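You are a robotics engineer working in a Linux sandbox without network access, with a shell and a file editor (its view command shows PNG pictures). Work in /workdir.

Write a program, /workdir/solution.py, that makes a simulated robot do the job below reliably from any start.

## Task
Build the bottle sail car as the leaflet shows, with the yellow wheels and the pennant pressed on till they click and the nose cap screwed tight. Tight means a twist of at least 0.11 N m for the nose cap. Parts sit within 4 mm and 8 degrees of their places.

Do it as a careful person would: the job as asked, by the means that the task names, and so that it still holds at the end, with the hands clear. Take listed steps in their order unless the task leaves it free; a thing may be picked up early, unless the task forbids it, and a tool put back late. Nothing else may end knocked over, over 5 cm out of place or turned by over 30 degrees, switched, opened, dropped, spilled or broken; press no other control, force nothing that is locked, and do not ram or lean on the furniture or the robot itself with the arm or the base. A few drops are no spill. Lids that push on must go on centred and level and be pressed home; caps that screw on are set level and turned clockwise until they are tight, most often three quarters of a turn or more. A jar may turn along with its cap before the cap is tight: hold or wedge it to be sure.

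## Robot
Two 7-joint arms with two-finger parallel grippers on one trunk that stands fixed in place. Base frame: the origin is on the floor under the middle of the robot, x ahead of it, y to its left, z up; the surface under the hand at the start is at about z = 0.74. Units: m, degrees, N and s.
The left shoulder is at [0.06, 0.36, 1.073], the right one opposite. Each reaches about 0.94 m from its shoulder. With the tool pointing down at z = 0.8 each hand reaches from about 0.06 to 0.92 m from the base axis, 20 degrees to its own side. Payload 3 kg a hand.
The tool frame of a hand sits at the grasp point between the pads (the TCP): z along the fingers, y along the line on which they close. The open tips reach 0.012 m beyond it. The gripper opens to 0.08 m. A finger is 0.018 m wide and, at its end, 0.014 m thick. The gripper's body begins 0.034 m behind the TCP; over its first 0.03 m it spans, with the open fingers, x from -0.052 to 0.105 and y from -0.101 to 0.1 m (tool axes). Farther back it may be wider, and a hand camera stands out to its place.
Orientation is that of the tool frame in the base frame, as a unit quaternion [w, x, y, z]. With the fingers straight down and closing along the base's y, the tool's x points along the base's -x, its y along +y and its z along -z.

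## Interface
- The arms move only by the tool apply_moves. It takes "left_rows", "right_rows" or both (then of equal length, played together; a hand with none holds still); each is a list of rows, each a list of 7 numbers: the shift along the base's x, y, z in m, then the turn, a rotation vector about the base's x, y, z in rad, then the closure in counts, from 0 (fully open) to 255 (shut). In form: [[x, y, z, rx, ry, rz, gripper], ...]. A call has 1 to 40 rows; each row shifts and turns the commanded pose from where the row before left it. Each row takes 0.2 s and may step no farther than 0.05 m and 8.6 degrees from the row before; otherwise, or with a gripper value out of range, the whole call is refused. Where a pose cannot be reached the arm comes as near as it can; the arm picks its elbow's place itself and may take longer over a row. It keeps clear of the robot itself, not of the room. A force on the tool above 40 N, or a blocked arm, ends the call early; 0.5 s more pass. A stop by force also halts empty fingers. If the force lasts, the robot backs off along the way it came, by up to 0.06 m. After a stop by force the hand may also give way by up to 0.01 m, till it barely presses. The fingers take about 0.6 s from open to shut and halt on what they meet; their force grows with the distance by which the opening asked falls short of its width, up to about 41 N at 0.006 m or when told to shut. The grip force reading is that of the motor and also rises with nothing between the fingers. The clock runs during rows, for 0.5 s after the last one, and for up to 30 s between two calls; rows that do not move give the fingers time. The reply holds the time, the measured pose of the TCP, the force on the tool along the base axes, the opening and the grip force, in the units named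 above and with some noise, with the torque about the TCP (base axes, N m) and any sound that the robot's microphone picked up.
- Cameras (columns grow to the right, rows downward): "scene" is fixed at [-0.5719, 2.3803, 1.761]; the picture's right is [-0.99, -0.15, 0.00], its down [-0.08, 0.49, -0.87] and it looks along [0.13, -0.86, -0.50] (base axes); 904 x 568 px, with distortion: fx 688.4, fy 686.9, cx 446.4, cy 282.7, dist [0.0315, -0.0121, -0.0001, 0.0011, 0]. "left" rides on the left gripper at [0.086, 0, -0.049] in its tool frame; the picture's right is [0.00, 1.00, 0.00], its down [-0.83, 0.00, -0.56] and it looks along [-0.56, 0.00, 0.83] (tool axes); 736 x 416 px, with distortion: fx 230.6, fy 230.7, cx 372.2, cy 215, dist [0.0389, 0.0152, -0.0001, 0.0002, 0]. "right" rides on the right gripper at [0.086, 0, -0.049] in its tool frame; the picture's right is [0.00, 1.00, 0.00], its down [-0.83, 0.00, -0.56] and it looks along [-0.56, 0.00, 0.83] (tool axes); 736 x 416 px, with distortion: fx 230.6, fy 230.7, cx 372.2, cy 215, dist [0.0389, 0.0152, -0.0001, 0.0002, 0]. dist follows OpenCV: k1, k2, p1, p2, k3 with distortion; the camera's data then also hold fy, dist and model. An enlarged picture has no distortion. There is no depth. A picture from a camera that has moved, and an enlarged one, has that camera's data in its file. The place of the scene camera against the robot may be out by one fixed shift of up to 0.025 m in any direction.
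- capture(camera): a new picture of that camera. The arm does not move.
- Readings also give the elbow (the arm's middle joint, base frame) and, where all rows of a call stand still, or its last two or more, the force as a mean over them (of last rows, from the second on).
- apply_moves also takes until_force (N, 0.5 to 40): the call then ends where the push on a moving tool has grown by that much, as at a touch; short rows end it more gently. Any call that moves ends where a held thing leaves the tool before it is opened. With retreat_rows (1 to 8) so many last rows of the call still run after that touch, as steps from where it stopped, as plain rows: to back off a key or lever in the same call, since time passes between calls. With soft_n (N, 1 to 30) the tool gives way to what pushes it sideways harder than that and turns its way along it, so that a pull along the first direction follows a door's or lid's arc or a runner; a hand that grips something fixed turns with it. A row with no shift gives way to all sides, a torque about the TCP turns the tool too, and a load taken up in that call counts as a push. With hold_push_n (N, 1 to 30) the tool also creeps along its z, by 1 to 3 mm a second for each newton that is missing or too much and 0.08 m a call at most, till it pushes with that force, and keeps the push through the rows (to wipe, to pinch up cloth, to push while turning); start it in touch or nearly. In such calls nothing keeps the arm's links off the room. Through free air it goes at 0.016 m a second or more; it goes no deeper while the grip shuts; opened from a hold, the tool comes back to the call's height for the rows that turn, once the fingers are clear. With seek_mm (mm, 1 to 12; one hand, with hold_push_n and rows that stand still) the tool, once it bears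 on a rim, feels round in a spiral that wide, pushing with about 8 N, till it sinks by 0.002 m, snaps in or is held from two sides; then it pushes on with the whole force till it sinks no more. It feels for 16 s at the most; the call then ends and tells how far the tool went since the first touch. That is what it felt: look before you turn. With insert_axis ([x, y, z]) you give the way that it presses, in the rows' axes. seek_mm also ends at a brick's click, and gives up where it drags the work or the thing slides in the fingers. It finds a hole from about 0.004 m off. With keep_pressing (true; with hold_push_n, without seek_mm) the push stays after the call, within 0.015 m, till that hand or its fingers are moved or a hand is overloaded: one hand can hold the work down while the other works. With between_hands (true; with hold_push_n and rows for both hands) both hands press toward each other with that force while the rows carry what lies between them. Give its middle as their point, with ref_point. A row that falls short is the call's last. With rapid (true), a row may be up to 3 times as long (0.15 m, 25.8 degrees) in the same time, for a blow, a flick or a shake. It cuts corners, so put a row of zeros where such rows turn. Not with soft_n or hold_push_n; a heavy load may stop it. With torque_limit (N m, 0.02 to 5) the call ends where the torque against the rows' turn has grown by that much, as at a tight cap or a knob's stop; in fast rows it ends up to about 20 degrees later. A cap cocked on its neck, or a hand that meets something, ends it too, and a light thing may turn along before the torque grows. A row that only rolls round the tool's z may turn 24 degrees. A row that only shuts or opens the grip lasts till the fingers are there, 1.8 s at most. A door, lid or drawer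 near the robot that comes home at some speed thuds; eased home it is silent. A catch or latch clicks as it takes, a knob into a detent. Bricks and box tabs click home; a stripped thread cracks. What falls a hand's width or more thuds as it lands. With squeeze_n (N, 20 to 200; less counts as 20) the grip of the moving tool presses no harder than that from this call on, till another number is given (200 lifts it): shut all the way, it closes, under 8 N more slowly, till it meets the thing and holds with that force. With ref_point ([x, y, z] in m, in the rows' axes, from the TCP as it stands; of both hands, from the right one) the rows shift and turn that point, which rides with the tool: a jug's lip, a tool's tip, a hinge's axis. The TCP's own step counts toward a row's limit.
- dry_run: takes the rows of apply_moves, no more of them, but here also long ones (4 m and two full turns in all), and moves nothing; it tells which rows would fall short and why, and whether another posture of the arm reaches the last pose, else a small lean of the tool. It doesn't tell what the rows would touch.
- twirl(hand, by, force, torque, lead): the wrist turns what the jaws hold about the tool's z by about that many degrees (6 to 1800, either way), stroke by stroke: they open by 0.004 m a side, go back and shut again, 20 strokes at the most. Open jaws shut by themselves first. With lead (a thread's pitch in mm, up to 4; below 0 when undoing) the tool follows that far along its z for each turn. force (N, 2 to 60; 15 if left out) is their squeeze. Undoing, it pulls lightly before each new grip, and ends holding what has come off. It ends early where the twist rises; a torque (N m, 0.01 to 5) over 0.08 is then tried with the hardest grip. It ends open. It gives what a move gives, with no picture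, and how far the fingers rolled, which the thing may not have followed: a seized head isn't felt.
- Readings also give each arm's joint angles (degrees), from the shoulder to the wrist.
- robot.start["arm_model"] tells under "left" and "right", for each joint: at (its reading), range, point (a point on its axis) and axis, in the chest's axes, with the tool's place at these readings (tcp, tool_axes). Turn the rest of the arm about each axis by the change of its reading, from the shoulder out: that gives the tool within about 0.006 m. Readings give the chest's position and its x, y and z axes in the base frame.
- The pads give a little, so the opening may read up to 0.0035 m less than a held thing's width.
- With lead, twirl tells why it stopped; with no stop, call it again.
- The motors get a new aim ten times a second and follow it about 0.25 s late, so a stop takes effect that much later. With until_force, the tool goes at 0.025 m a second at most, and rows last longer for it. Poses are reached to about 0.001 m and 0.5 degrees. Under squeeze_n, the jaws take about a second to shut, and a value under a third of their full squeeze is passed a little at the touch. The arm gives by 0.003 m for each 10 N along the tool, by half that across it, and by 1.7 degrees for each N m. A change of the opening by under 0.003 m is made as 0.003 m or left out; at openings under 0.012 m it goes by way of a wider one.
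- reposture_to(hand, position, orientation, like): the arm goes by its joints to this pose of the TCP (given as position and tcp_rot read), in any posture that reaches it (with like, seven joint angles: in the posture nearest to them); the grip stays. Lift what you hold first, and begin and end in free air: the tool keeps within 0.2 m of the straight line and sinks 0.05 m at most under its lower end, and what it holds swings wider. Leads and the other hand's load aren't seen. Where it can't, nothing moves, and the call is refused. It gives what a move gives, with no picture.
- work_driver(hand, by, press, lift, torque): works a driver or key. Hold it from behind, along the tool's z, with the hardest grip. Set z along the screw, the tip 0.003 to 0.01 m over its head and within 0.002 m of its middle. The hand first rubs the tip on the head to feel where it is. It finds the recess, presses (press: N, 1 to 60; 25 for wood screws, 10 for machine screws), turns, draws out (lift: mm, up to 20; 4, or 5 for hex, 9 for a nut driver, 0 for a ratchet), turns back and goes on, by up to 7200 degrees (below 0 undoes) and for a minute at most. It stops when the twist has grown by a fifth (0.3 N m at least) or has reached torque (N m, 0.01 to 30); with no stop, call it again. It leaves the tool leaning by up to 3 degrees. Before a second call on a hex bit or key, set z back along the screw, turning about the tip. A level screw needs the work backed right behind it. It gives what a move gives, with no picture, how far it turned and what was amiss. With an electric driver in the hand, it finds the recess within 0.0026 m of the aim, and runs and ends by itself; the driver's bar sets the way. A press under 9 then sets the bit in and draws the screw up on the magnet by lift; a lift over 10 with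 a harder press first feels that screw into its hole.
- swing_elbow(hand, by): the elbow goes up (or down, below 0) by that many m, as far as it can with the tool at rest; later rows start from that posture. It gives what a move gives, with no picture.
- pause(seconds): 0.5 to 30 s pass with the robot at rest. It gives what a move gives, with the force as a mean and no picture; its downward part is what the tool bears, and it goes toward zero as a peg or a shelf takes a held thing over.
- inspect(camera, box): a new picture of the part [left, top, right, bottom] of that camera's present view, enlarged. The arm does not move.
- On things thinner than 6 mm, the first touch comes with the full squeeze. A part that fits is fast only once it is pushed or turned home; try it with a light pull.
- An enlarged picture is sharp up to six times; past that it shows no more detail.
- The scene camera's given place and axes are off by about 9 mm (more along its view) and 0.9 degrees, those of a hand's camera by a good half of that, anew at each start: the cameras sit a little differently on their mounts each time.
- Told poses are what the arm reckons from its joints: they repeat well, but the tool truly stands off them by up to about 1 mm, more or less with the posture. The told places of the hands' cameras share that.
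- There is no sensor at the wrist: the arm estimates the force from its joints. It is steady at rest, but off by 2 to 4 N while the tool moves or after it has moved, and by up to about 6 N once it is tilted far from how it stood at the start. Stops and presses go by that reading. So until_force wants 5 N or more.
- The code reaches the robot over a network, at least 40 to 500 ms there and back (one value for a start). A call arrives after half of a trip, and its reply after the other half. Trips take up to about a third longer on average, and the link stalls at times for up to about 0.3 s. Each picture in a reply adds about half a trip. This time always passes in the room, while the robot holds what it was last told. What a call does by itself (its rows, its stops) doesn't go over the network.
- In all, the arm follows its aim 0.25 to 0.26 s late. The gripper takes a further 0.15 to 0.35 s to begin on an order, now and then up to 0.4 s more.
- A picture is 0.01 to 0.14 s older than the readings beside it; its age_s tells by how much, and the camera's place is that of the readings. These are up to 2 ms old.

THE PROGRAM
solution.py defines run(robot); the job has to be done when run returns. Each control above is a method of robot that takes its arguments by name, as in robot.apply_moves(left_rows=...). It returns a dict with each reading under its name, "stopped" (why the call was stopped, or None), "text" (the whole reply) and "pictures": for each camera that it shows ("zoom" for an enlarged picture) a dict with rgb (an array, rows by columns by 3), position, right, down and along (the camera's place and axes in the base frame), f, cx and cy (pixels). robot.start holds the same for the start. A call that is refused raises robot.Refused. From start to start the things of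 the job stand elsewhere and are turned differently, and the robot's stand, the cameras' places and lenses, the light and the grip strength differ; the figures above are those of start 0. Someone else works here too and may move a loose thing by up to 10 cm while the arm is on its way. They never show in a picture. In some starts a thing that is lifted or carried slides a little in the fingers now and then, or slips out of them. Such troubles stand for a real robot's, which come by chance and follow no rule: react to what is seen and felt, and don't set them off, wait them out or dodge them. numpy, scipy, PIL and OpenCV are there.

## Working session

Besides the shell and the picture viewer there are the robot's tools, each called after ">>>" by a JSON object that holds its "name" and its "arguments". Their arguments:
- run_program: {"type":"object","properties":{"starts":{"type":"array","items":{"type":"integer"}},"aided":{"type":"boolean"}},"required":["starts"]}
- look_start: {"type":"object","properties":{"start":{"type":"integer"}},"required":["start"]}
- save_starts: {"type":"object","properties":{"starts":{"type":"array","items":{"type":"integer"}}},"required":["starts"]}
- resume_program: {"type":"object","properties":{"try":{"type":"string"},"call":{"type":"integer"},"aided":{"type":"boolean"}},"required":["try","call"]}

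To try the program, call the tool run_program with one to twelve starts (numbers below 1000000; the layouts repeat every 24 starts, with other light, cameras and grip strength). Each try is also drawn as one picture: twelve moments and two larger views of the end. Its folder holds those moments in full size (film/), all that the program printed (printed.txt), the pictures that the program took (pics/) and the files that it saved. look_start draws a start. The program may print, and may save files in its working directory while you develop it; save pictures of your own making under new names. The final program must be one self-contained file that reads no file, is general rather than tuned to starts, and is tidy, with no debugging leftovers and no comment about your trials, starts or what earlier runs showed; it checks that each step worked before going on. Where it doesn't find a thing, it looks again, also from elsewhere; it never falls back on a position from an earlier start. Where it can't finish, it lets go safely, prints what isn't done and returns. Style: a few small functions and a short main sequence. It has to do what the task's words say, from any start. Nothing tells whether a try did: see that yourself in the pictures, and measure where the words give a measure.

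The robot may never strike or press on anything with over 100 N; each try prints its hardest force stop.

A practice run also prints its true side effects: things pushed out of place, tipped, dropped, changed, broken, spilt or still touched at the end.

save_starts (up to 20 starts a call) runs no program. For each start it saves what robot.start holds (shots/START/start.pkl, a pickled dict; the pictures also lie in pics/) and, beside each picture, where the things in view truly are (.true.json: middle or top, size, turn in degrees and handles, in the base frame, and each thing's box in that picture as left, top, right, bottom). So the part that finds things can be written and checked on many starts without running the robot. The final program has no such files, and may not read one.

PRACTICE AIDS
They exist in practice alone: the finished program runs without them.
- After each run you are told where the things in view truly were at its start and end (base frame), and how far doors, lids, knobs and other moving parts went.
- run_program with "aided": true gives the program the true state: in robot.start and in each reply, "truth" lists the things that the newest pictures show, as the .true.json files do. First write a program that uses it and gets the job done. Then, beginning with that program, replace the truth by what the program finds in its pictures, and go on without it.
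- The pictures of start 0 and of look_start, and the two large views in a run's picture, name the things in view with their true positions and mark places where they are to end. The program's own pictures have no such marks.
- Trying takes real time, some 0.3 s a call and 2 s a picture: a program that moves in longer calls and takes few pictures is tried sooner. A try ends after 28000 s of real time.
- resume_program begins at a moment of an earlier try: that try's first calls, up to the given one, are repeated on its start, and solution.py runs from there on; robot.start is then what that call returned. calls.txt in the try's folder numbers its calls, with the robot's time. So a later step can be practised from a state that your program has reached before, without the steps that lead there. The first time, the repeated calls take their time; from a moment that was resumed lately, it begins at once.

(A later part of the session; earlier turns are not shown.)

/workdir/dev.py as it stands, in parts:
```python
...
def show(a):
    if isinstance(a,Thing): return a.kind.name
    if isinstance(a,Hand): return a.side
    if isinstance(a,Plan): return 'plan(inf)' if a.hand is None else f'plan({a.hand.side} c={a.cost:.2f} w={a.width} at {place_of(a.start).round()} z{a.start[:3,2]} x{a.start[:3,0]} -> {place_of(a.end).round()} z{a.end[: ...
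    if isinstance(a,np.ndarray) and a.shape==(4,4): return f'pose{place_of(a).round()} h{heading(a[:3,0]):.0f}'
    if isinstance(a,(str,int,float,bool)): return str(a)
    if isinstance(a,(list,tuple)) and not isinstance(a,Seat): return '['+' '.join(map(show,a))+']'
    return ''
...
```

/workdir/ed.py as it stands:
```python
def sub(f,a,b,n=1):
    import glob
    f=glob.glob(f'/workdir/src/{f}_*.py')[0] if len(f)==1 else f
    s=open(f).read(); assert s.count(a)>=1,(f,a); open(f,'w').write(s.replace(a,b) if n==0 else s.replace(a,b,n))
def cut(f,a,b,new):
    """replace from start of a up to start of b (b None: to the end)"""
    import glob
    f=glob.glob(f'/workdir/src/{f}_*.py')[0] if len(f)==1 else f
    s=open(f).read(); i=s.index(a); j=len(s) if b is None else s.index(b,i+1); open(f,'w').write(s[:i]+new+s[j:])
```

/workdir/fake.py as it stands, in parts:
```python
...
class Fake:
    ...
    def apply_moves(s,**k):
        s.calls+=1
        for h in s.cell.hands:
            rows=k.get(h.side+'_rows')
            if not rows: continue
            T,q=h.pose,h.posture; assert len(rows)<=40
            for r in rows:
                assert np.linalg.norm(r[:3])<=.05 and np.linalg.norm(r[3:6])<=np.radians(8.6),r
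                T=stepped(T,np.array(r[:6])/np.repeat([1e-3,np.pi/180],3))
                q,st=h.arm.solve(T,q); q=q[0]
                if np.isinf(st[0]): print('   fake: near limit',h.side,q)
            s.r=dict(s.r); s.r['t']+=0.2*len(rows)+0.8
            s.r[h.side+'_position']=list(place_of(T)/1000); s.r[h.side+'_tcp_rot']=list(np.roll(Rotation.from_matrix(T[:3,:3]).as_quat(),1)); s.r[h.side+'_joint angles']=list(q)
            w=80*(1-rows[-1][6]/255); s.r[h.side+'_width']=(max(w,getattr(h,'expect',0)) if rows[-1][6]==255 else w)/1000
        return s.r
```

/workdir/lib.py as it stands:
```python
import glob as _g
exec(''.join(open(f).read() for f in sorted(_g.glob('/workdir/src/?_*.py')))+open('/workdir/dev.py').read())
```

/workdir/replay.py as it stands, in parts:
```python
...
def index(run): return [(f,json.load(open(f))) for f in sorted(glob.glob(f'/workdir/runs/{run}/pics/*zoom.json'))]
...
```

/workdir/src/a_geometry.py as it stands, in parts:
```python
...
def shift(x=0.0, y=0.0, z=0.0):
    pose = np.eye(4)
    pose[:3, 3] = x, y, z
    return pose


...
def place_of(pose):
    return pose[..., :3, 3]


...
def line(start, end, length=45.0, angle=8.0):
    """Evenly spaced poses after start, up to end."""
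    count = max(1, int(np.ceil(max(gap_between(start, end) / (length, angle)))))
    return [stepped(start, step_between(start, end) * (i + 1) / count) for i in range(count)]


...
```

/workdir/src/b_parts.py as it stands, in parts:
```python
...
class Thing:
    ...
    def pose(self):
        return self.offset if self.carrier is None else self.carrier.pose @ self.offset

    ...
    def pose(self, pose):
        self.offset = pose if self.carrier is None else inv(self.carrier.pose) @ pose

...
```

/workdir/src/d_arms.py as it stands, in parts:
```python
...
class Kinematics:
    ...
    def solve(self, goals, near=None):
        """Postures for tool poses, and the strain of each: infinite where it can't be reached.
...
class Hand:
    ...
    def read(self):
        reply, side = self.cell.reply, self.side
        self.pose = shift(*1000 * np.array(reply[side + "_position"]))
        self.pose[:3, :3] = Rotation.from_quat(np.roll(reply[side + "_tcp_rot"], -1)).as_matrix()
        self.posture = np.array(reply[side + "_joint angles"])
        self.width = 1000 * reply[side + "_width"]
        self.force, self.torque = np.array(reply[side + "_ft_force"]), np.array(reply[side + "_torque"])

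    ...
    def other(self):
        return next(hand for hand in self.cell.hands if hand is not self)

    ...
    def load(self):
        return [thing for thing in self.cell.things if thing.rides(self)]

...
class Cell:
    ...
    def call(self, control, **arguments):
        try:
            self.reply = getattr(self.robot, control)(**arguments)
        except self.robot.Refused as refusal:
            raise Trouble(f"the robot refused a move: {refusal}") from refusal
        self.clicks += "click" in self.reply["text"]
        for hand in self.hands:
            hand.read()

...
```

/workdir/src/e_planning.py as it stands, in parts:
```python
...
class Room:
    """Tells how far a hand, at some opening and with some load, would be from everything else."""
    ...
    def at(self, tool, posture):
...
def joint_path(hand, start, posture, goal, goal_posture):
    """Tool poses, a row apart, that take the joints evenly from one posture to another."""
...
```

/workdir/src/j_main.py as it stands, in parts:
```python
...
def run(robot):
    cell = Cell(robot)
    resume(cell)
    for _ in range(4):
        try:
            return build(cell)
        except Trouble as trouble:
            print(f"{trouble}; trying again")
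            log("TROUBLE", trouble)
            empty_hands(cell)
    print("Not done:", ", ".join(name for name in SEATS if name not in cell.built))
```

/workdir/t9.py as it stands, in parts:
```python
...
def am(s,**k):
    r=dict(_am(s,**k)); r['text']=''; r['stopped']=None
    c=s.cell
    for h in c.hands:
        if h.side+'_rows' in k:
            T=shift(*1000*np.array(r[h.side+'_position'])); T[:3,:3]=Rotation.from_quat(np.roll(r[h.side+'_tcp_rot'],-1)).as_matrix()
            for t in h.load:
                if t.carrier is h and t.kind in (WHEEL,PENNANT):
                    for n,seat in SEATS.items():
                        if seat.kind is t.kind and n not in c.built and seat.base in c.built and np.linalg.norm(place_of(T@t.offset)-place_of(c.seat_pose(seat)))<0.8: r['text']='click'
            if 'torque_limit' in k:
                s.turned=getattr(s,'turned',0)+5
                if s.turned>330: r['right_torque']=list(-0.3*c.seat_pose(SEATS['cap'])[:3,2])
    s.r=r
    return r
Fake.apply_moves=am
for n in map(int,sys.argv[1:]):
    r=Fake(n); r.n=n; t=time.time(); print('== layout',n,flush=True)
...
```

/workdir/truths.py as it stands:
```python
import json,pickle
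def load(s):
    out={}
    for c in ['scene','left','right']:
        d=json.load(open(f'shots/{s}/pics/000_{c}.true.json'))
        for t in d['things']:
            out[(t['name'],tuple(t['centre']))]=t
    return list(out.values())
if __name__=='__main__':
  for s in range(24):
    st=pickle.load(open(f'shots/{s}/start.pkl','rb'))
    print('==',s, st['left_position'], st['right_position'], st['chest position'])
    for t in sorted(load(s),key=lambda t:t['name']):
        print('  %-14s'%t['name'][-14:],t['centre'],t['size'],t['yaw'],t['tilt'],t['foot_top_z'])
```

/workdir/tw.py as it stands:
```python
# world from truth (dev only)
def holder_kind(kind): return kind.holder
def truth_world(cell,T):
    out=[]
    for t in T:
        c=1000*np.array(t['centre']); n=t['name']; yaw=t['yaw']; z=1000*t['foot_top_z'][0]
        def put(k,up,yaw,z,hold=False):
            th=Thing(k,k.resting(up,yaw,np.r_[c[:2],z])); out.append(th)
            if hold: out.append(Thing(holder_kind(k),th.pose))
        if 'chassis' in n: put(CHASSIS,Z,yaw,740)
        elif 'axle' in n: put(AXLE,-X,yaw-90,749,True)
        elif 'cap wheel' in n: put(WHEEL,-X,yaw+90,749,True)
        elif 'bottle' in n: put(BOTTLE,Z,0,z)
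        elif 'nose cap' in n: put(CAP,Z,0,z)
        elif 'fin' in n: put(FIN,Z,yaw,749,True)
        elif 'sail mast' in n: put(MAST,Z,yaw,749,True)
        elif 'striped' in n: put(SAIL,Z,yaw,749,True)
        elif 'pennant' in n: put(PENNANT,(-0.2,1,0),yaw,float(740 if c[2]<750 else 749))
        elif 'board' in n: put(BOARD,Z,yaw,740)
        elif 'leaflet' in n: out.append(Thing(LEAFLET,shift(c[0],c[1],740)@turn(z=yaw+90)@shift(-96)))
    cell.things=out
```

View /workdir/runs/021_start56/film.png

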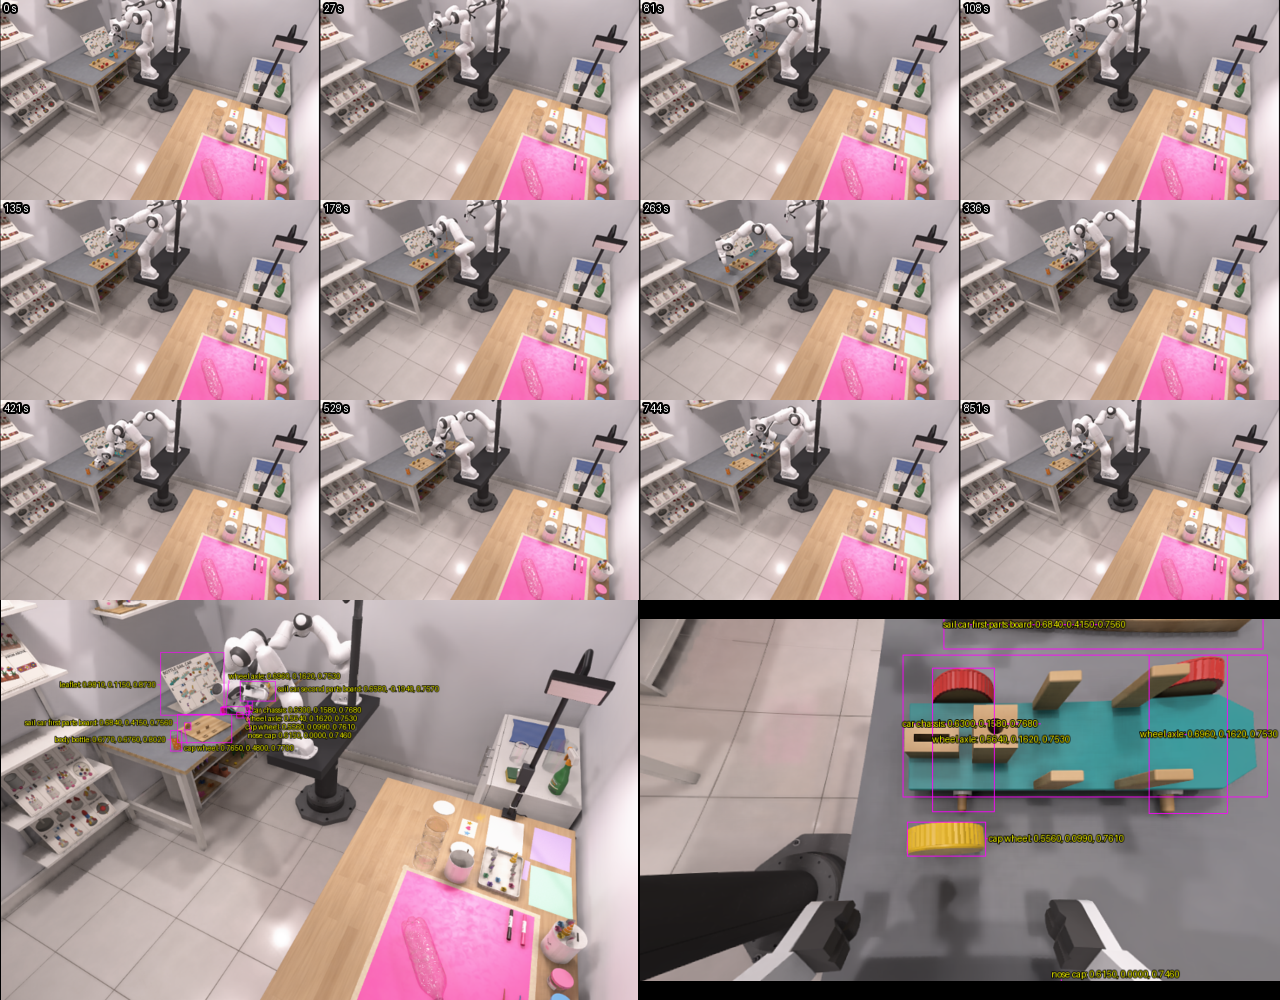

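```bash
cd /workdir && awk '$1>681 && $1<740' runs/021_start56/log.txt | cut -c1-200 | head -30; echo ----; grep -n "push\|TEXT\|eased" runs/021_start53/log.txt | cut -c1-160 | head -40
```

```text
 681.8 push 24.0 out 1.0 off 0.3 F 11.8 [ -1.7 -11.8   1.2] [-2.3 13.1  0.2]
 683.1 push 25.5 out 0.9 off 0.2 F 12.2 [ -1.1 -12.2   1.5] [-1.9 14.4  0.3]
 684.5 push 27.0 out 0.9 off 0.1 F 14.2 [ -1.3 -14.2   0.8] [-1.6 16.3  1.1]
 685.8 push 28.5 out 0.9 off 0.2 F 15.0 [ -1.  -15.    0.6] [-1.6 17.   2.1]
 687.1      r 3 {} [560.  127.  760.8] w40.7 F [ -1.2 -17.7   2.4] M [0.17, -0.3, 0.3]  {'heard': 'snap'}
 687.1 push 30.0 out 0.0 off 0.4 F 16.6 [ -1.6 -16.6   2.4] [-1.4 18.8  1.5]
 688.4 push 31.5 out 0.1 off 0.4 F 18.2 [ -2.5 -18.2   2.8] [-0.6 19.8  2.4]
 689.8 push 33.0 out -0.1 off 0.1 F 19.1 [ -2.1 -19.1   2. ] [-1.7 21.9  2.2]
 691.1 push 34.5 out -0.1 off 0.4 F 20.9 [ -1.6 -20.9   1.8] [-1.3 23.1  1.8]
 692.4 eased right [557.  117.3 761.6] w40.7 F [ 1.9 -1.6  1.1] M [0.08, -0.05, 0.24]
 692.4   fit#86 (1.8s) yellow wheel 0.78 d=[ 0.  -0.4 -0.3 -2.5 -0.6 -0. ] axle 0.27 d=[-0.7 -0.1  0.5  0.7  0.2  0.7] chassis 0.97 d=[-0.3  0.8 -0.1  0.8  0.1  0.8]
 692.4 press_on TROUBLE the axle is not where it was
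 692.4 TROUBLE the axle is not where it was
 692.4 empty_hands 
 697.5      r 9 {} [557.8  91.7 759.7] w40.7 F [-1.2  0.   0.6] M [-0.03, -0.24, 0.13]  {'heard': 'pop'}
 697.5 set_down right yellow wheel
 697.5 set_down TROUBLE there is no place for the yellow wheel
 699.3      r 1 {'until_force': 6} [557.7  91.8 759.7] w40.7 F [-1.1 -0.5 -0.1] M [-0.02, -0.24, 0.12]  
 699.3 let_go right
 703.4 set_down left chassis
 703.4 put plan(left c=0.91 w=41 at [557. 196. 760.] z[ 0.  -0.6 -0.8] x[-0.  -0.8  0.6] -> [557. 196. 760.] z[ 0.  -0.6 -0.8] x[-0.  -0.8  0.6]) chassis
 709.0   fit#87 (0.3s) chassis 0.89 d=[ -0.1  -1.  -11.3   0.2   9.9   1.2]
 712.7      l 3 {'until_force': 7} [555.8 199.1 764.8] w41.2 F [-0.3  1.1  0.3] M [0.0, 0.03, -0.09]  
 712.7 let_go left
 715.8   fit#88 (0.4s) chassis 0.97 d=[ 3.2 -1.9 -4.5 -0.5  0.2  0.2]
 715.8 let_go left
 720.8 SAVED rear_wheel t=720.80
 720.8 survey 
 731.4 station  [rear wheel front wheel] 180
 731.4 make_room  [rear wheel front wheel] 180
----
214: 752.0 push 1.5 out 10.5 off 0.7 F -0.6 [ 0.   0.6 -0.4] [ 1.2 -1.3  1. ]
215: 753.4 push 3.0 out 8.6 off 0.4 F 0.1 [-0.7 -0.1  0.2] [ 1.1 -1.3  0.8]
216: 754.8 push 4.5 out 7.3 off 0.4 F -0.1 [-1.1  0.1 -0.1] [ 1.6 -0.9  1. ]
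217: 756.3 push 6.0 out 6.3 off 0.3 F -0.3 [-1.1  0.3  0.6] [ 1.5 -0.9  1. ]
218: 757.7 push 7.5 out 4.5 off 0.5 F -0.3 [-1.5  0.3  1.3] [ 1.5 -0.7  0.8]
219: 759.1 push 9.0 out 3.2 off 0.3 F -0.2 [-1.2  0.2  0.7] [ 1.5 -0.6  0.8]
220: 760.5 push 10.5 out 2.0 off 0.5 F -0.2 [-1.3  0.2  0.8] [ 1.4 -0.5  0.8]
221: 761.9 push 12.0 out 1.5 off 0.7 F 1.9 [-1.5 -1.9  1. ] [0.8 1.  0.5]
222: 763.3 push 13.5 out 1.5 off 0.5 F 2.8 [-0.7 -2.8  0.8] [0.7 1.7 0.6]
223: 764.7 push 15.0 out 1.5 off 0.4 F 3.9 [-0.6 -3.9  1.3] [2.2 3.7 0.5]
224: 766.0 push 16.5 out 1.4 off 0.2 F 4.9 [-1.3 -4.9  1.3] [3.1 4.5 1.1]
225: 767.5 push 18.0 out 1.3 off 0.1 F 6.6 [-0.7 -6.6  1.4] [2.9 5.7 1.5]
226: 768.8 push 19.5 out 1.5 off 0.4 F 8.0 [-1.  -8.   1.1] [2.9 8.  0.5]
227: 770.2 push 21.0 out 1.3 off 0.2 F 9.0 [-0.6 -9.   1.6] [ 2.   8.9 -0.4]
228: 771.6 push 22.5 out 1.4 off 0.3 F 9.8 [-1.  -9.8  1.9] [2.7 8.6 1.1]
229: 773.0 push 24.0 out 1.3 off 0.8 F 11.4 [ -1.  -11.4   1.7] [ 1.6 11.4  1.1]
230: 774.5 push 25.5 out 1.0 off 0.6 F 12.6 [ -0.4 -12.6   1.2] [ 1.6 12.7  0.3]
231: 775.9 push 27.0 out 1.5 off 0.5 F 14.0 [ -0.6 -14.    1.4] [ 0.8 14.7  0.2]
232: 777.3 push 28.5 out 0.9 off 0.8 F 15.6 [ -0.6 -15.6   1.4] [ 1.7 15.5  1.8]
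233: 778.7 push 30.0 out 0.8 off 0.5 F 16.6 [ -0.7 -16.6   2. ] [-0.2 16.3  2.2]
235: 780.1 push 31.5 out 0.3 off 0.3 F 17.8 [ -1.6 -17.8   1.8] [ 0.5 18.4  2.4]
236: 781.6 push 33.0 out 0.3 off 0.1 F 19.5 [ -1.7 -19.5   2. ] [ 1.5 19.7  1.6]
237: 783.1 push 34.5 out 0.1 off 0.3 F 21.1 [ -1.6 -21.1   1.3] [ 1.9 21.1  1.8]
238: 784.5 eased right [597.9  19.7 760.8] w40.8 F [-0.2 -2.1 -1. ] M [-0.02, 0.14, -0.2]
277: 883.8 push 1.5 out 11.0 off 0.7 F -0.5 [0.1 0.5 0.1] [ 2.5 -1.6  0.5]
278: 885.1 push 3.0 out 9.9 off 0.5 F -0.5 [-0.2  0.5 -0.5] [ 2.4 -1.7  0.3]
279: 886.6 push 4.5 out 7.7 off 0.6 F -0.7 [-0.5  0.7 -0.8] [ 2.3 -1.6  0.3]
280: 887.9 push 6.0 out 6.4 off 0.3 F -0.3 [-0.3  0.3 -0.7] [ 2.4 -1.6  0.4]
281: 889.3 push 7.5 out 5.0 off 0.5 F 0.0 [-0.3  0.  -0.5] [ 2.3 -1.7  0.3]
282: 890.7 push 9.0 out 2.9 off 0.3 F 0.3 [-1.9 -0.3 -1.3] [ 2.3 -1.6  0.3]
283: 892.1 push 10.5 out 1.9 off 0.4 F 0.1 [-1.3 -0.1 -0.9] [ 2.3 -0.7  0.3]
284: 893.5 push 12.0 out 1.8 off 0.3 F 1.9 [-0.4 -1.9 -0.2] [2.  2.6 1.6]
285: 895.0 push 13.5 out 1.8 off 0.4 F 3.1 [-0.3 -3.1 -0.6] [1.8 3.5 1.4]
286: 896.3 push 15.0 out 1.6 off 0.5 F 4.3 [-0.8 -4.3 -0.7] [1.4 5.2 1.8]
287: 897.7 push 16.5 out 1.6 off 0.5 F 5.2 [-0.8 -5.2 -0.6] [1.  6.3 1.2]
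288: 899.1 push 18.0 out 1.5 off 0.4 F 6.3 [-1.2 -6.3 -0.7] [1.2 6.9 1.1]
289: 900.6 push 19.5 out 1.5 off 0.6 F 7.6 [-1.4 -7.6 -0.2] [1.3 8.2 1.2]
290: 902.0 push 21.0 out 1.5 off 0.6 F 8.5 [-1.  -8.5  0. ] [-0.3  9.8  1.4]
291: 903.4 push 22.5 out 1.4 off 0.4 F 10.5 [ -0.8 -10.5  -0.6] [ 1.7 12.   0.6]
292: 904.9 push 24.0 out 1.4 off 0.5 F 11.4 [ -0.9 -11.4  -1. ] [ 2.2 14.4 -0.2]
```

```bash
cd /workdir && grep -hv "near limit\|TROUBLE" /tmp/f1.txt /tmp/f2.txt | uniq | cut -c1-100 | tr '\n' ' ' | sed 's/== /\n/g; s/; trying again//g'
```

```text
layout 0 no grip on the pennant serves Not done: pennant    built 9 sim 744 s, calls 374, cpu 287 s 
layout 2 the left hand has no clear way no grip on the pennant serves Not done: pennant    built 9 sim 814 s, calls 397, cpu 248 s 
layout 3 the left hand has no clear way no grip on the pennant serves Not done: pennant    built 9 sim 784 s, calls 385, cpu 195 s 
layout 4 the left hand has no clear way    built 10 sim 800 s, calls 391, cpu 130 s 
layout 5 the left hand has no clear way Not done: pennant    built 9 sim 794 s, calls 395, cpu 124 s 
layout 6 the left hand has no clear way    built 10 sim 783 s, calls 390, cpu 120 s 
layout 7 the left hand has no clear way no grip on the cap serves Not done: cap, fin, mast, sail, pennant    built 5 sim 444 s, calls 197, cpu 120 s 
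layout 8    built 10 sim 839 s, calls 395, cpu 125 s 
layout 9 the left hand has no clear way no grip on the pennant serves Not done: pennant    built 9 sim 845 s, calls 416, cpu 163 s 
layout 10 the left hand has no clear way no grip on the cap serves Not done: cap, fin, mast, sail, pennant    built 5 sim 477 s, calls 210, cpu 131 s 
layout 11 the left hand has no clear way    built 10 sim 889 s, calls 432, cpu 153 s 
layout 12 no grip on the pennant serves Not done: pennant    built 9 sim 718 s, calls 353, cpu 250 s 
layout 13 the left hand has no clear way    built 10 sim 816 s, calls 402, cpu 197 s 
layout 14 the left hand has no clear way no grip on the pennant serves Not done: pennant    built 9 sim 801 s, calls 396, cpu 215 s 
layout 15 no grip on the pennant serves Not done: front axle, rear axle, rear wheel, front wheel, bottle, cap, fin, mast, sail, pennant    built 0 sim 6 s, calls 2, cpu 109 s 
layout 16    built 10 sim 838 s, calls 404, cpu 136 s 
layout 17 the left hand has no clear way    built 10 sim 867 s, calls 425, cpu 168 s 
layout 18 the left hand has no clear way    built 10 sim 840 s, calls 403, cpu 145 s 
layout 19 no grip on the cap serves Not done: cap, fin, mast, sail, pennant    built 5 sim 415 s, calls 177, cpu 160 s 
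layout 20 the left hand has no clear way    built 10 sim 954 s, calls 475, cpu 169 s 
layout 21 the left hand has no clear way no grip on the pennant serves Not done: pennant    built 9 sim 782 s, calls 385, cpu 166 s 
layout 22 the left hand has no clear way no grip on the pennant serves Not done: pennant    built 9 sim 799 s, calls 396, cpu 180 s 
layout 23 the left hand has no clear way Not done: rear axle, rear wheel, front wheel, bottle, cap, fin, mast, sail, pennant    built 1 sim 255 s, calls 131, cpu 58 s 
```

```bash
cd /workdir && python - <<'EOF'
from ed import *
sub('d','''self.clicks += "click" in self.reply["text"]''','''self.clicks += any(sound in (self.reply.get("heard") or "") for sound in ("snap", "click"))''')
sub('t9.py',"r['text']='click'","r['heard']='snap'")
sub('t9.py',"r['text']=''; ","r['text']=''; r.pop('heard',0); ")
sub('fake.py',"if np.isinf(st[0]): print('   fake: near limit',h.side,q)","if np.isinf(st[0]) and not getattr(s,'warned',0): print('   fake: near limit',h.side,q,'t',round(s.r['t']))\n                s.warned=np.isinf(st[0])")
EOF
cat > /tmp/dbg.py <<'EOF'
import sys
N=int(sys.argv[1]); sys.argv=['x','0']
src=open('t9.py').read(); exec(src[:src.index('for n in map(int')])
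VERB=False
_r=route
def travel(hand,goal,_t=travel):
    if _r(hand,goal) is None:
        import traceback; print([f.name for f in traceback.extract_stack() if f.name not in ('g','<module>')][1:-1])
        room=Room(hand,hand.width,hand.load); q,s=hand.arm.solve([hand.pose,goal])
        print(hand.side,'from',show(hand.pose),hand.pose[:3,2],hand.posture,'to',show(goal),goal[:3,2],q[1],s,'gaps',room.at(hand.pose,hand.posture),room.at(goal,q[1]),'other',show(hand.other.pose),hand.other.pose[:3,2])
        pickle.dump(1,open('/dev/null','wb'))
        ends=[hand.pose,goal]
        gaps = np.array([room.at(hand.pose, hand.posture), room.at(goal, q[1])]) - 1
        for height in (0, 30, 80, 150, 230, 320):
            level = min(place_of(end)[2] for end in ends) + height
            tops = [shift(z=max(0, level - place_of(end)[2])) @ end for end in ends]
            postures, strains = hand.arm.solve(tops)
            postures[0] = hand.arm.solve(tops[0], hand.posture)[0][0]
            path = line(ends[0], tops[0], 30) + joint_path(hand, tops[0], postures[0], tops[1], postures[1])+line(tops[1], goal, 30)
            checks = np.array([pose for a, b in zip(path, path[1:]) for pose in line(a, b, 20)])
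            aways = np.linalg.norm(checks[:, None, :2, 3] - np.array(ends)[:, :2, 3], axis=2)
            margins = (gaps + 0.15 * (aways - 20).clip(0)).min(axis=1).clip(max=22)
            g=np.array([room.at(*c) for c in zip(checks,hand.arm.solve(checks)[0])]); i=(g-margins).argmin()
            print(height,strains,'worst',i,len(g),g[i].round(1),margins[i].round(1),show(checks[i]))
        raise SystemExit
    _t(hand,goal)
r=Fake(N); r.n=N; run(r)
EOF
for n in 4 23; do (OMP_NUM_THREADS=1 python /tmp/dbg.py $n > /tmp/o$n.txt 2>&1 &) ; done; sleep 45; for n in 5 6; do (OMP_NUM_THREADS=1 python /tmp/dbg.py $n > /tmp/o$n.txt 2>&1 &) ; done; sleep 60; cat /tmp/o4.txt /tmp/o23.txt /tmp/o5.txt /tmp/o6.txt | cut -c1-330
```

```text
['build', 'fit_axles', 'fetch_for', 'fetch', 'grasp', 'grasp']
left from pose[706.  22. 815.] h-90 [ 0.  -0.5 -0.9] [ 7.2 49.5 20.3 91.  24.  33.3 90.1] to pose[604. 356. 809.] h-2 [ 0.5 -0.  -0.9] [  -1.5   28.6    1.2  142.5   -2.1  -21.1 -180.5] [0.1 0.6] gaps 15.402296565696645 18.28314157537244 other pose[650. -69. 811.] h90 [ 0.   0.5 -0.9]
0 [0.1 0.6] worst 2 41 -11.4 15.9 pose[708.  52. 806.] h-113
30 [0.1 0.5] worst 3 42 -7.1 17.4 pose[708.  62. 830.] h-120
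80 [0.1 0.4] worst 1 50 12.3 14.4 pose[706.  22. 865.] h-90
150 [0.2 0.3] worst 4 58 5.2 14.4 pose[706.  22. 916.] h-90
230 [0.3 0.2] worst 4 70 5.4 14.4 pose[706.  22. 913.] h-90
320 [0.4 0.1] worst 4 82 4.5 14.4 pose[706.  22. 915.] h-90
['build', 'fit_axles', 'fetch_for', 'fetch', 'grasp', 'grasp']
left from pose[726. 123. 822.] h-90 [ 0.  -0.5 -0.9] [-1.1 46.4 19.4 94.  25.8 37.7 81.7] to pose[556. 429. 814.] h6 [ 0.5 -0.2 -0.8] [ -67.2   38.    53.7  148.8   14.4  -16.4 -218.8] [ 0. inf] gaps 16.088010851410957 22.174344522483466 other pose[670.  31. 811.] h90 [-0.   0.5 -0.9]
0 [ 0. inf] worst 20 41 -10.1 22.0 pose[664. 321. 790.] h131
30 [0.  0.4] worst 28 29 22.2 21.2 pose[556. 429. 814.] h6
80 [0.  0.5] worst 3 36 10.8 15.1 pose[726. 123. 894.] h-90
150 [0.1 inf] worst 3 44 4.3 15.1 pose[726. 123. 907.] h-90
230 [0.1 inf] worst 3 70 5.3 15.1 pose[726. 123. 905.] h-90
320 [0.2 inf] worst 3 82 4.4 15.1 pose[726. 123. 907.] h-90
['build', 'fit_axles', 'fetch_for', 'fetch', 'grasp', 'grasp']
left from pose[706. 142. 815.] h-90 [-0.  -0.5 -0.9] [ -3.7  43.8  20.4 100.   27.5  35.4  78.4] to pose[644. 389. 809.] h-1 [ 0.5 -0.  -0.9] [  -8.3   31.7    4.4  135.    -2.8  -16.5 -183.3] [0.  0.5] gaps 15.402296565696531 18.28314157537244 other pose[650.  51. 811.] h90 [-0.   0.5 -0.9]
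0 [0.  0.5] worst 3 41 -11.9 16.3 pose[706. 175. 805.] h-119
30 [0.  0.4] worst 3 42 -9.9 16.3 pose[707. 175. 830.] h-119
80 [0.  0.3] worst 1 50 12.3 14.4 pose[706. 142. 865.] h-90
150 [0.  0.4] worst 4 58 5.2 14.4 pose[706. 142. 916.] h-90
230 [0.1 0.3] worst 4 70 5.4 14.4 pose[706. 142. 913.] h-90
320 [0.1 0.2] worst 4 82 4.5 14.4 pose[706. 142. 915.] h-90
['build', 'fit_axles', 'fetch_for', 'fetch', 'grasp', 'grasp']
left from pose[706. 123. 822.] h-90 [-0.  -0.5 -0.9] [-1.8 43.7 20.2 99.1 27.4 35.4 80.3] to pose[550. 373. 814.] h-5 [ 0.5  0.3 -0.8] [  -9.    19.8    3.8  136.5 -120.5   15.   -69. ] [0.  0.5] gaps 16.088010851411127 21.867174098329258 other pose[650.  31. 811.] h90 [ 0.   0.5 -0.9]
0 [0.  0.5] worst 3 41 -13.5 18.2 pose[700. 163. 816.] h-117
30 [0.  0.5] worst 3 42 -9.1 18.5 pose[701. 165. 839.] h-117
80 [0.  0.4] worst 3 50 10.8 15.1 pose[706. 123. 894.] h-90
150 [0.1 0.3] worst 3 58 4.3 15.1 pose[706. 123. 907.] h-90
230 [0.1 0.2] worst 3 70 5.3 15.1 pose[706. 123. 905.] h-90
320 [0.2 0.1] worst 3 82 4.4 15.1 pose[706. 123. 907.] h-90
```

```bash
cd /workdir && python -c "
import cv2,numpy as np
ims=[cv2.imread(f'runs/021_start56/fit{n:03d}.jpg') for n in (85,86)]
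cv2.imwrite('/tmp/m.png',np.vstack(ims)); print(ims[0].shape)
import pickle; s=pickle.load(open('shots/1/start.pkl','rb')); print(s['arm_model']['left']['range'])
"; grep -n "TROUBLE\|heard\|GONE" runs/021_start49/log.txt runs/021_start53/log.txt | cut -c1-220
```

```text
(416, 1472, 3)
[[-164.0, 164.0], [-99.0, 99.0], [-164.0, 164.0], [6.0, 174.0], [-164.0, 164.0], [-33.0, 179.0], [-209.0, 119.0]]
runs/021_start49/log.txt:118: 520.0 grasp TROUBLE the left hand has no clear way
runs/021_start49/log.txt:119: 520.0 fetch TROUBLE the left hand has no clear way
runs/021_start49/log.txt:120: 520.0 TROUBLE the left hand has no clear way
runs/021_start49/log.txt:132: 556.1   GONE chassis
runs/021_start49/log.txt:227: 856.7      r 3 {} [570.3 -10.4 762.7] w40.7 F [ -2.8 -18.   -3.8] M [0.45, -0.07, -0.03]  {'heard': 'snap'}
runs/021_start49/log.txt:235: 865.0 press_on TROUBLE the axle is not where it was
runs/021_start49/log.txt:236: 865.0 TROUBLE the axle is not where it was
runs/021_start49/log.txt:238: 871.0      r 9 {} [561.9 -42.7 761.4] w40.7 F [ 1.4 -2.1 -1.9] M [0.29, 0.16, 0.02]  {'heard': 'pop'}
runs/021_start49/log.txt:241: 871.0 put TROUBLE the right hand has no clear way
runs/021_start49/log.txt:242: 871.0 set_down TROUBLE the right hand has no clear way
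runs/021_start49/log.txt:292:1012.5      r 3 {} [572.6  -7.  759.3] w40.7 F [ -2.1 -18.1  -1.5] M [0.3, 0.3, 0.09]  {'heard': 'snap'}
runs/021_start49/log.txt:300:1020.8 press_on TROUBLE the axle is not where it was
runs/021_start49/log.txt:301:1020.8 TROUBLE the axle is not where it was
runs/021_start49/log.txt:303:1026.8      r 9 {} [564.1 -40.  762.2] w40.7 F [-0.2  0.3 -3.4] M [0.3, 0.2, -0.19]  {'heard': 'pop'}
runs/021_start49/log.txt:305:1026.8 set_down TROUBLE there is no place for the yellow wheel
runs/021_start49/log.txt:320:1065.2 plan_work_place TROUBLE there is no place to work on the car
runs/021_start49/log.txt:321:1065.2 make_room TROUBLE there is no place to work on the car
runs/021_start49/log.txt:322:1065.2 station TROUBLE there is no place to work on the car
runs/021_start49/log.txt:323:1065.2 TROUBLE there is no place to work on the car
runs/021_start53/log.txt:45: 259.9   GONE mast
runs/021_start53/log.txt:84: 371.7 put TROUBLE the right hand did not arrive: stopped in row 4 (right hand): the held thing left the tool; the commanded pose is now the measured one
runs/021_start53/log.txt:85: 371.7 fetch TROUBLE the right hand did not arrive: stopped in row 4 (right hand): the held thing left the tool; the commanded pose is now the measured one
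runs/021_start53/log.txt:86: 371.7 TROUBLE the right hand did not arrive: stopped in row 4 (right hand): the held thing left the tool; the commanded pose is now the measured one
runs/021_start53/log.txt:137: 520.7 grasp TROUBLE the left hand has no clear way
runs/021_start53/log.txt:138: 520.7 fetch TROUBLE the left hand has no clear way
runs/021_start53/log.txt:139: 520.7 TROUBLE the left hand has no clear way
runs/021_start53/log.txt:234: 780.1      r 3 {} [601.   30.  760.7] w40.8 F [ -1.4 -19.1   0.8] M [-0.13, -0.15, -0.02]  {'heard': 'snap'}
runs/021_start53/log.txt:240: 784.5 press_on TROUBLE the axle is not where it was
runs/021_start53/log.txt:241: 784.5 TROUBLE the axle is not where it was
runs/021_start53/log.txt:243: 789.5      r 9 {} [600.5  -6.4 762. ] w40.8 F [ 0.7 -0.8 -0.2] M [0.0, 0.18, -0.09]  {'heard': 'pop'}
runs/021_start53/log.txt:245: 789.5 set_down TROUBLE there is no place for the yellow wheel
runs/021_start53/log.txt:295: 909.1      r 3 {} [603.1  25.2 761.2] w40.6 F [ -1.1 -15.9  -1. ] M [0.13, -0.06, -0.09]  {'heard': 'snap'}
runs/021_start53/log.txt:303: 916.1 press_on TROUBLE the axle is not where it was
runs/021_start53/log.txt:304: 916.1 TROUBLE the axle is not where it was
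runs/021_start53/log.txt:307: 921.0 set_down TROUBLE there is no place for the yellow wheel
runs/021_start53/log.txt:316: 942.1 put TROUBLE the chassis is not where it was
runs/021_start53/log.txt:317: 942.1 set_down TROUBLE the chassis is not where it was
```

View /tmp/m.png

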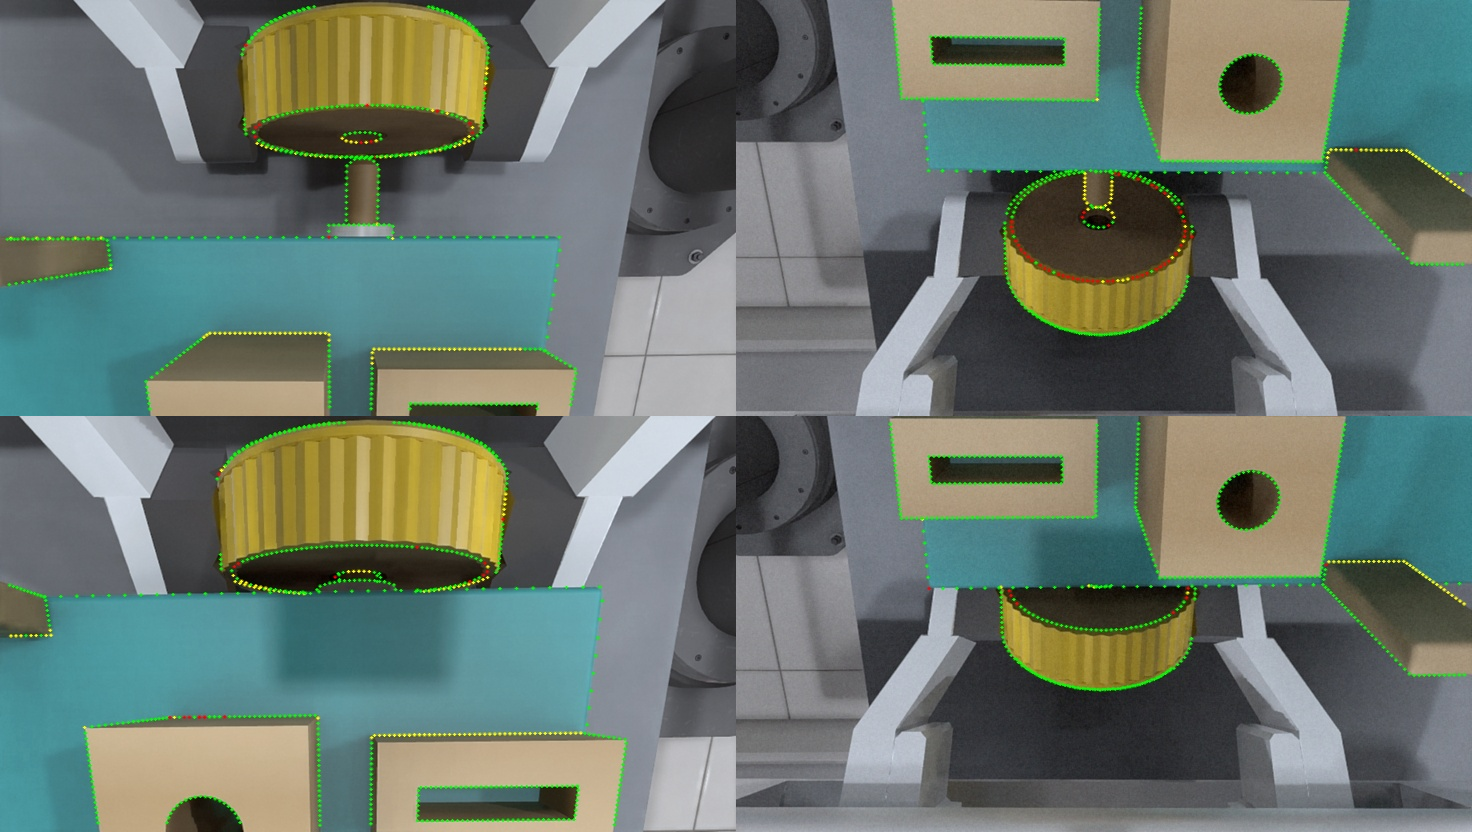

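```bash
cd /workdir && ls runs/021_start56 | grep -v "^fit\|^rec" ; sed -n 100,106p runs/021_start56/calls.txt | cut -c1-300; ls runs/021_start56/pics | wc -l; ls runs/021_start56/pics | sed 's/.*_//' | sort | uniq -c; grep -v recognise runs/021_start49/log.txt | sed -n 1,45p | cut -c1-170
```

```text
calls.txt
film
film.png
log.txt
pics
printed.txt
solution.py
state_front_axle.pkl
state_rear_axle.pkl
state_rear_wheel.pkl
100 235.3 s inspect
101 235.8 s inspect
102 236.2 s inspect
103 236.7 s inspect
104 237.2 s inspect
105 237.7 s inspect
106 238.1 s inspect
378
      1 left.json
      1 left.png
      1 right.json
      1 right.png
      1 scene.json
      1 scene.png
    186 zoom.json
    186 zoom.png
   0.0 look_round 
   7.5 survey  [  ]
  18.9 calibrate left [400 380 360 340] [55 70]
  35.0   fit#4 (0.4s) chassis 0.98 d=[-0.5  3.9  0.  -0.  -0.   0.2]
  42.0   fit#5 (0.5s) chassis 0.90 d=[-6.9  5.9 -0.   0.   0.   0.7]
  51.0   fit#6 (0.9s) chassis 0.88 d=[-0.2 -0.5  0.  -0.   0.   0.2]
  55.6   fit#7 (1.6s) chassis 0.84 d=[-0. -0.  0. -0.  0.  0.]
  63.6 calibrate right [400 380 360 340] [55 70]
  68.4   fit#8 (0.3s) chassis 0.74 d=[ 1.3 -6.7 -0.  -0.   0.  -0.4]
  75.3   fit#9 (0.6s) chassis 0.83 d=[-1.4  6.6 -0.  -0.   0.  -0. ]
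  84.8   fit#10 (1.0s) chassis 0.89 d=[-0.4 -1.   0.  -0.   0.   0.4]
  89.3   fit#11 (1.0s) chassis 0.89 d=[ 0.  0.  0. -0.  0.  0.]
  96.7 look_round 
 103.0 survey  [            ]
 113.6 calibrate left [320 300 280 170 150] [30 45 65]
 172.6   fit#27 (0.4s) chassis 0.98 d=[ 1.1  0.2  0.  -0.   0.  -0.1]
 179.9   fit#28 (0.6s) chassis 0.96 d=[-1.7  0.3  0.  -0.   0.  -0.4]
 189.4   fit#29 (1.2s) chassis 0.91 d=[ 0.  -0.5  0.  -0.   0.   0.5]
 203.2   fit#30 (1.5s) chassis 0.91 d=[ 0.1  0.1  0.   0.   0.  -0.2]
 212.3   fit#31 (1.8s) chassis 0.93 d=[ 0.1 -0.   0.  -0.   0.   0. ]
 220.3 calibrate right [320 300 280 170 150] [30 45 65]
 225.3   fit#32 (0.5s) chassis 0.93 d=[ 0.5 -0.7  0.  -0.   0.   0.1]
 232.5   fit#33 (0.7s) chassis 0.95 d=[-1.1 -0.4  0.  -0.   0.  -0.1]
 242.2   fit#34 (1.0s) chassis 0.97 d=[-0.2  0.1  0.  -0.   0.  -0. ]
 255.8   fit#35 (1.3s) chassis 0.97 d=[ 0.1 -0.   0.  -0.   0.   0. ]
 264.7   fit#36 (1.7s) chassis 0.96 d=[ 0.  0.  0. -0.  0.  0.]
 272.4 SAVED front_axle t=272.40
 272.4 survey 
 272.4 make_room  [front axle rear axle rear wheel front wheel] 180
 272.4 plan_work_place  [   ] 180
 272.4   -> [pose[640.   0. 761.] h165  [bottle cap pennant]] (4.8s)
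 272.4 fetch  bottle 
 272.4 grasp plan(left c=0.16 w=26 at [545. 101. 863.] z[-0.  0. -1.] x[0. 1. 0.] -> [620. 555. 864.] z[ 0.  0. -1.] x[-0. -1. -0.]) bottle
 295.6   fit#37 (0.4s) bottle 0.70 d=[ 1.1  0.5  1.2 -0.4  0.1  1.4]
 300.7      l 6 {'until_force': 8} [545.3 102.2 863.3] w44.1 F [-0.9 -1.3  0.6] M [0.07, -0.15, -0.02]  
 303.2      l 1 {'squeeze_n': 20} [545.6 102.6 863.4] w25.2 F [-0.4 -0.9  0.7] M [0.01, -0.03, 0.02]  
 305.3   fit#38 (0.2s) bottle 0.44 d=[-1.   0.1 -0.6  0.1  0.2 -0.5]
 305.3 put plan(left c=0.16 w=26 at [545. 101. 863.] z[-0.  0. -1.] x[0. 1. 0.] -> [620. 555. 864.] z[ 0.  0. -1.] x[-0. -1. -0.]) bottle
 314.9   fit#39 (0.2s) bottle 0.72 d=[-2.   4.8 -4.6 -0.7  0.8  0.1]
 319.1      l 3 {'until_force': 7} [620.7 548.5 868.5] w25.2 F [-0.6 -0.6  1. ] M [-0.05, -0.22, 0.03]  
 319.1 let_go left
 322.9   fit#40 (0.3s) bottle 0.57 d=[ 0.6 -2.5 -0.   0.3 -0.1 -1.2]
 322.9 fetch  cap 
 322.9 grasp plan(left c=0.42 w=32 at [553.  20. 759.] z[ 0.  0. -1.] x[-1.  -0.2 -0. ] -> [545. 270. 759.] z[ 0. -0. -1.] x[-0.7  0.7 -0. ]) cap
 338.1   fit#41 (0.3s) cap 1.00 d=[ 1.2  2.  -0.3 -0.   0.   3. ]
```

```bash
cd /workdir && sed -n 120,150p runs/021_start49/log.txt | cut -c1-200; echo; sed -n 76,100p runs/021_start53/log.txt | cut -c1-200
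```

```text
 520.0 TROUBLE the left hand has no clear way
 520.0 empty_hands 
 520.0 let_go left
 526.1 set_down right chassis
 526.1 put plan(right c=0.93 w=63 at [641. -38. 780.] z[ 0.2  0.7 -0.7] x[0.2 0.7 0.7] -> [641. -38. 780.] z[ 0.2  0.7 -0.7] x[0.2 0.7 0.7]) chassis
 531.0   fit#61 (0.3s) chassis 0.99 d=[-0.1 -0.  -0.6  0.2 -0.  -0.1]
 535.5      r 3 {'until_force': 7} [641.  -37.5 781.2] w63.2 F [ 0.3 -5.5 -1.8] M [0.44, 0.12, -0.09]  
 535.5 let_go right
 539.1   fit#62 (0.3s) chassis 0.47 d=[ 3.   5.2  0.6 -0.4 -0.2  1.5]
 539.1 let_go right
 545.0 SAVED rear_axle t=545.00
 545.0 survey 
 556.1   GONE chassis
 556.1   recognise#63 teal right [620. -26. 780.] -> ('chassis', array([638.,   4., 768.]), [-0.11, -0.0, 0.99], 167) 3.5s
 556.1 make_room  [front axle rear axle rear wheel front wheel] 180
 556.1 plan_work_place  [   ] 180
 556.1   -> [pose[639.   4. 761.] h167  []] (1.8s)
 556.1 fetch  chassis 
 556.1 grasp plan(right c=1.56 w=64 at [638. -27. 788.] z[ 0.2  0.6 -0.8] x[0.1 0.8 0.6] -> [642. -27. 810.] z[ 0.1  0.6 -0.8] x[0.2 0.7 0.6]) chassis
 582.1   fit#64 (0.3s) chassis 0.90 d=[-0.2 -0.6  0.4 -0.5  0.1 -0.1]
 586.8      r 5 {'until_force': 8} [638.6 -27.2 788.5] w80.0 F [ 1.6 -2.3 -3.1] M [0.42, 0.25, -0.01]  
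 589.3      r 1 {'squeeze_n': 200} [638.1 -27.2 788.8] w63.0 F [ 1.1 -2.2 -2.7] M [0.4, 0.25, -0.06]  
 591.4   fit#65 (0.3s) chassis 0.99 d=[-0.5  0.4  1.4  0.6 -0.1  0. ]
 594.6 fetch  axle 
 594.6 grasp plan(left c=1.22 w=42 at [649. 363. 768.] z[ 0.5 -0.1 -0.9] x[ 0.9 -0.1  0.5] -> [584.  59. 778.] z[-0.1 -0.5 -0.9] x[-0.2 -0.8  0.5]) axle
 604.0   fit#66 (0.2s) axle 0.80 d=[ 0.6  0.2  0.6  0.   0.5 -0.1]
 608.9      l 6 {'until_force': 8} [649.2 363.9 768.4] w59.8 F [-1.  -1.6  0.2] M [0.06, -0.2, 0.17]  
 611.0      l 1 {'squeeze_n': 200} [649.3 363.9 768.6] w41.2 F [-0.9 -1.2  0.3] M [0.02, -0.2, 0.17]  
 613.0   fit#67 (0.2s) axle 0.84 d=[ 1.1  1.7  2.9  0.   2.1 -1.8]
 613.0 line_up plan(left c=1.22 w=42 at [649. 363. 768.] z[ 0.5 -0.1 -0.9] x[ 0.9 -0.1  0.5] -> [584.  59. 778.] z[-0.1 -0.5 -0.9] x[-0.2 -0.8  0.5]) axle 
 627.0   fit#68 (0.9s) axle 0.96 d=[-1.6  1.2 -0.4 -1.5 -0.6 -0.1] chassis 0.99 d=[ 0.7 -0.3 -0.3 -0.3 -0.2  0.1]

 345.2   -> plan(right c=1.86 w=22 at [735.  -7. 773.] z[-0. -0. -1.] x[ 0.2 -1.   0. ] -> [661.  15. 773.] z[-0.  0. -1.] x[-1.  0.  0.]) (4.2s)
 345.2 grasp plan(right c=1.86 w=22 at [735.  -7. 773.] z[-0. -0. -1.] x[ 0.2 -1.   0. ] -> [661.  15. 773.] z[-0.  0. -1.] x[-1.  0.  0.]) chassis
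 362.2   fit#46 (0.3s) chassis 0.98 d=[ 0.1  0.1 -0.1 -0.   0.1  0. ]
 366.0      r 5 {'until_force': 8} [735.6  -6.9 773.5] w39.8 F [-0.2 -1.2 -0.3] M [0.0, 0.04, -0.05]  
 367.4      r 1 {'squeeze_n': 200} [735.4  -7.1 773.4] w21.8 F [-0.1 -1.1 -0.3] M [0.07, -0.06, 0.0]  
 369.2   fit#47 (0.3s) chassis 1.00 d=[  0.2  -2.  -17.8  -0.1   0.1  -0.1]
 369.2 put plan(right c=1.86 w=22 at [735.  -7. 773.] z[-0. -0. -1.] x[ 0.2 -1.   0. ] -> [661.  15. 773.] z[-0.  0. -1.] x[-1.  0.  0.]) chassis
 371.7      r 20 {} [722.9   0.2 815.7] w0.0 F [ 0.7 -0.1 -1.1] M [0.06, 0.04, -0.1] stopped in row 4 (right hand): the held thing left the tool; the commanded pose is now the measured one {'stopped i
 371.7 put TROUBLE the right hand did not arrive: stopped in row 4 (right hand): the held thing left the tool; the commanded pose is now the measured one
 371.7 fetch TROUBLE the right hand did not arrive: stopped in row 4 (right hand): the held thing left the tool; the commanded pose is now the measured one
 371.7 TROUBLE the right hand did not arrive: stopped in row 4 (right hand): the held thing left the tool; the commanded pose is now the measured one
 371.7 empty_hands 
 371.7 let_go left
 376.5 let_go right
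 381.4 SAVED front_axle t=381.40
 381.4 survey 
 388.8   recognise#48 teal left [693. 106. 780.] -> ('chassis', array([729.,  42., 761.]), [0.0, -0.0, 1.0], -79) 4.5s
 388.8 make_room  [front axle rear axle rear wheel front wheel] 180
 388.8 plan_work_place  [   ] 180
 388.8   -> [pose[660.  60. 761.] h180  []] (2.6s)
 388.8 fetch  chassis 
 388.8 plan_regrip  chassis  []
 388.8   -> plan(right c=1.89 w=22 at [738.  -6. 773.] z[-0. -0. -1.] x[ 0.2 -1.   0. ] -> [661.  15. 773.] z[-0.  0. -1.] x[-1.  0.  0.]) (4.1s)
 388.8 grasp plan(right c=1.89 w=22 at [738.  -6. 773.] z[-0. -0. -1.] x[ 0.2 -1.   0. ] -> [661.  15. 773.] z[-0.  0. -1.] x[-1.  0.  0.]) chassis
 415.2   fit#49 (0.3s) chassis 0.99 d=[-2.4  0.3 -0.3  0.2 -0.1 -0.2]
```

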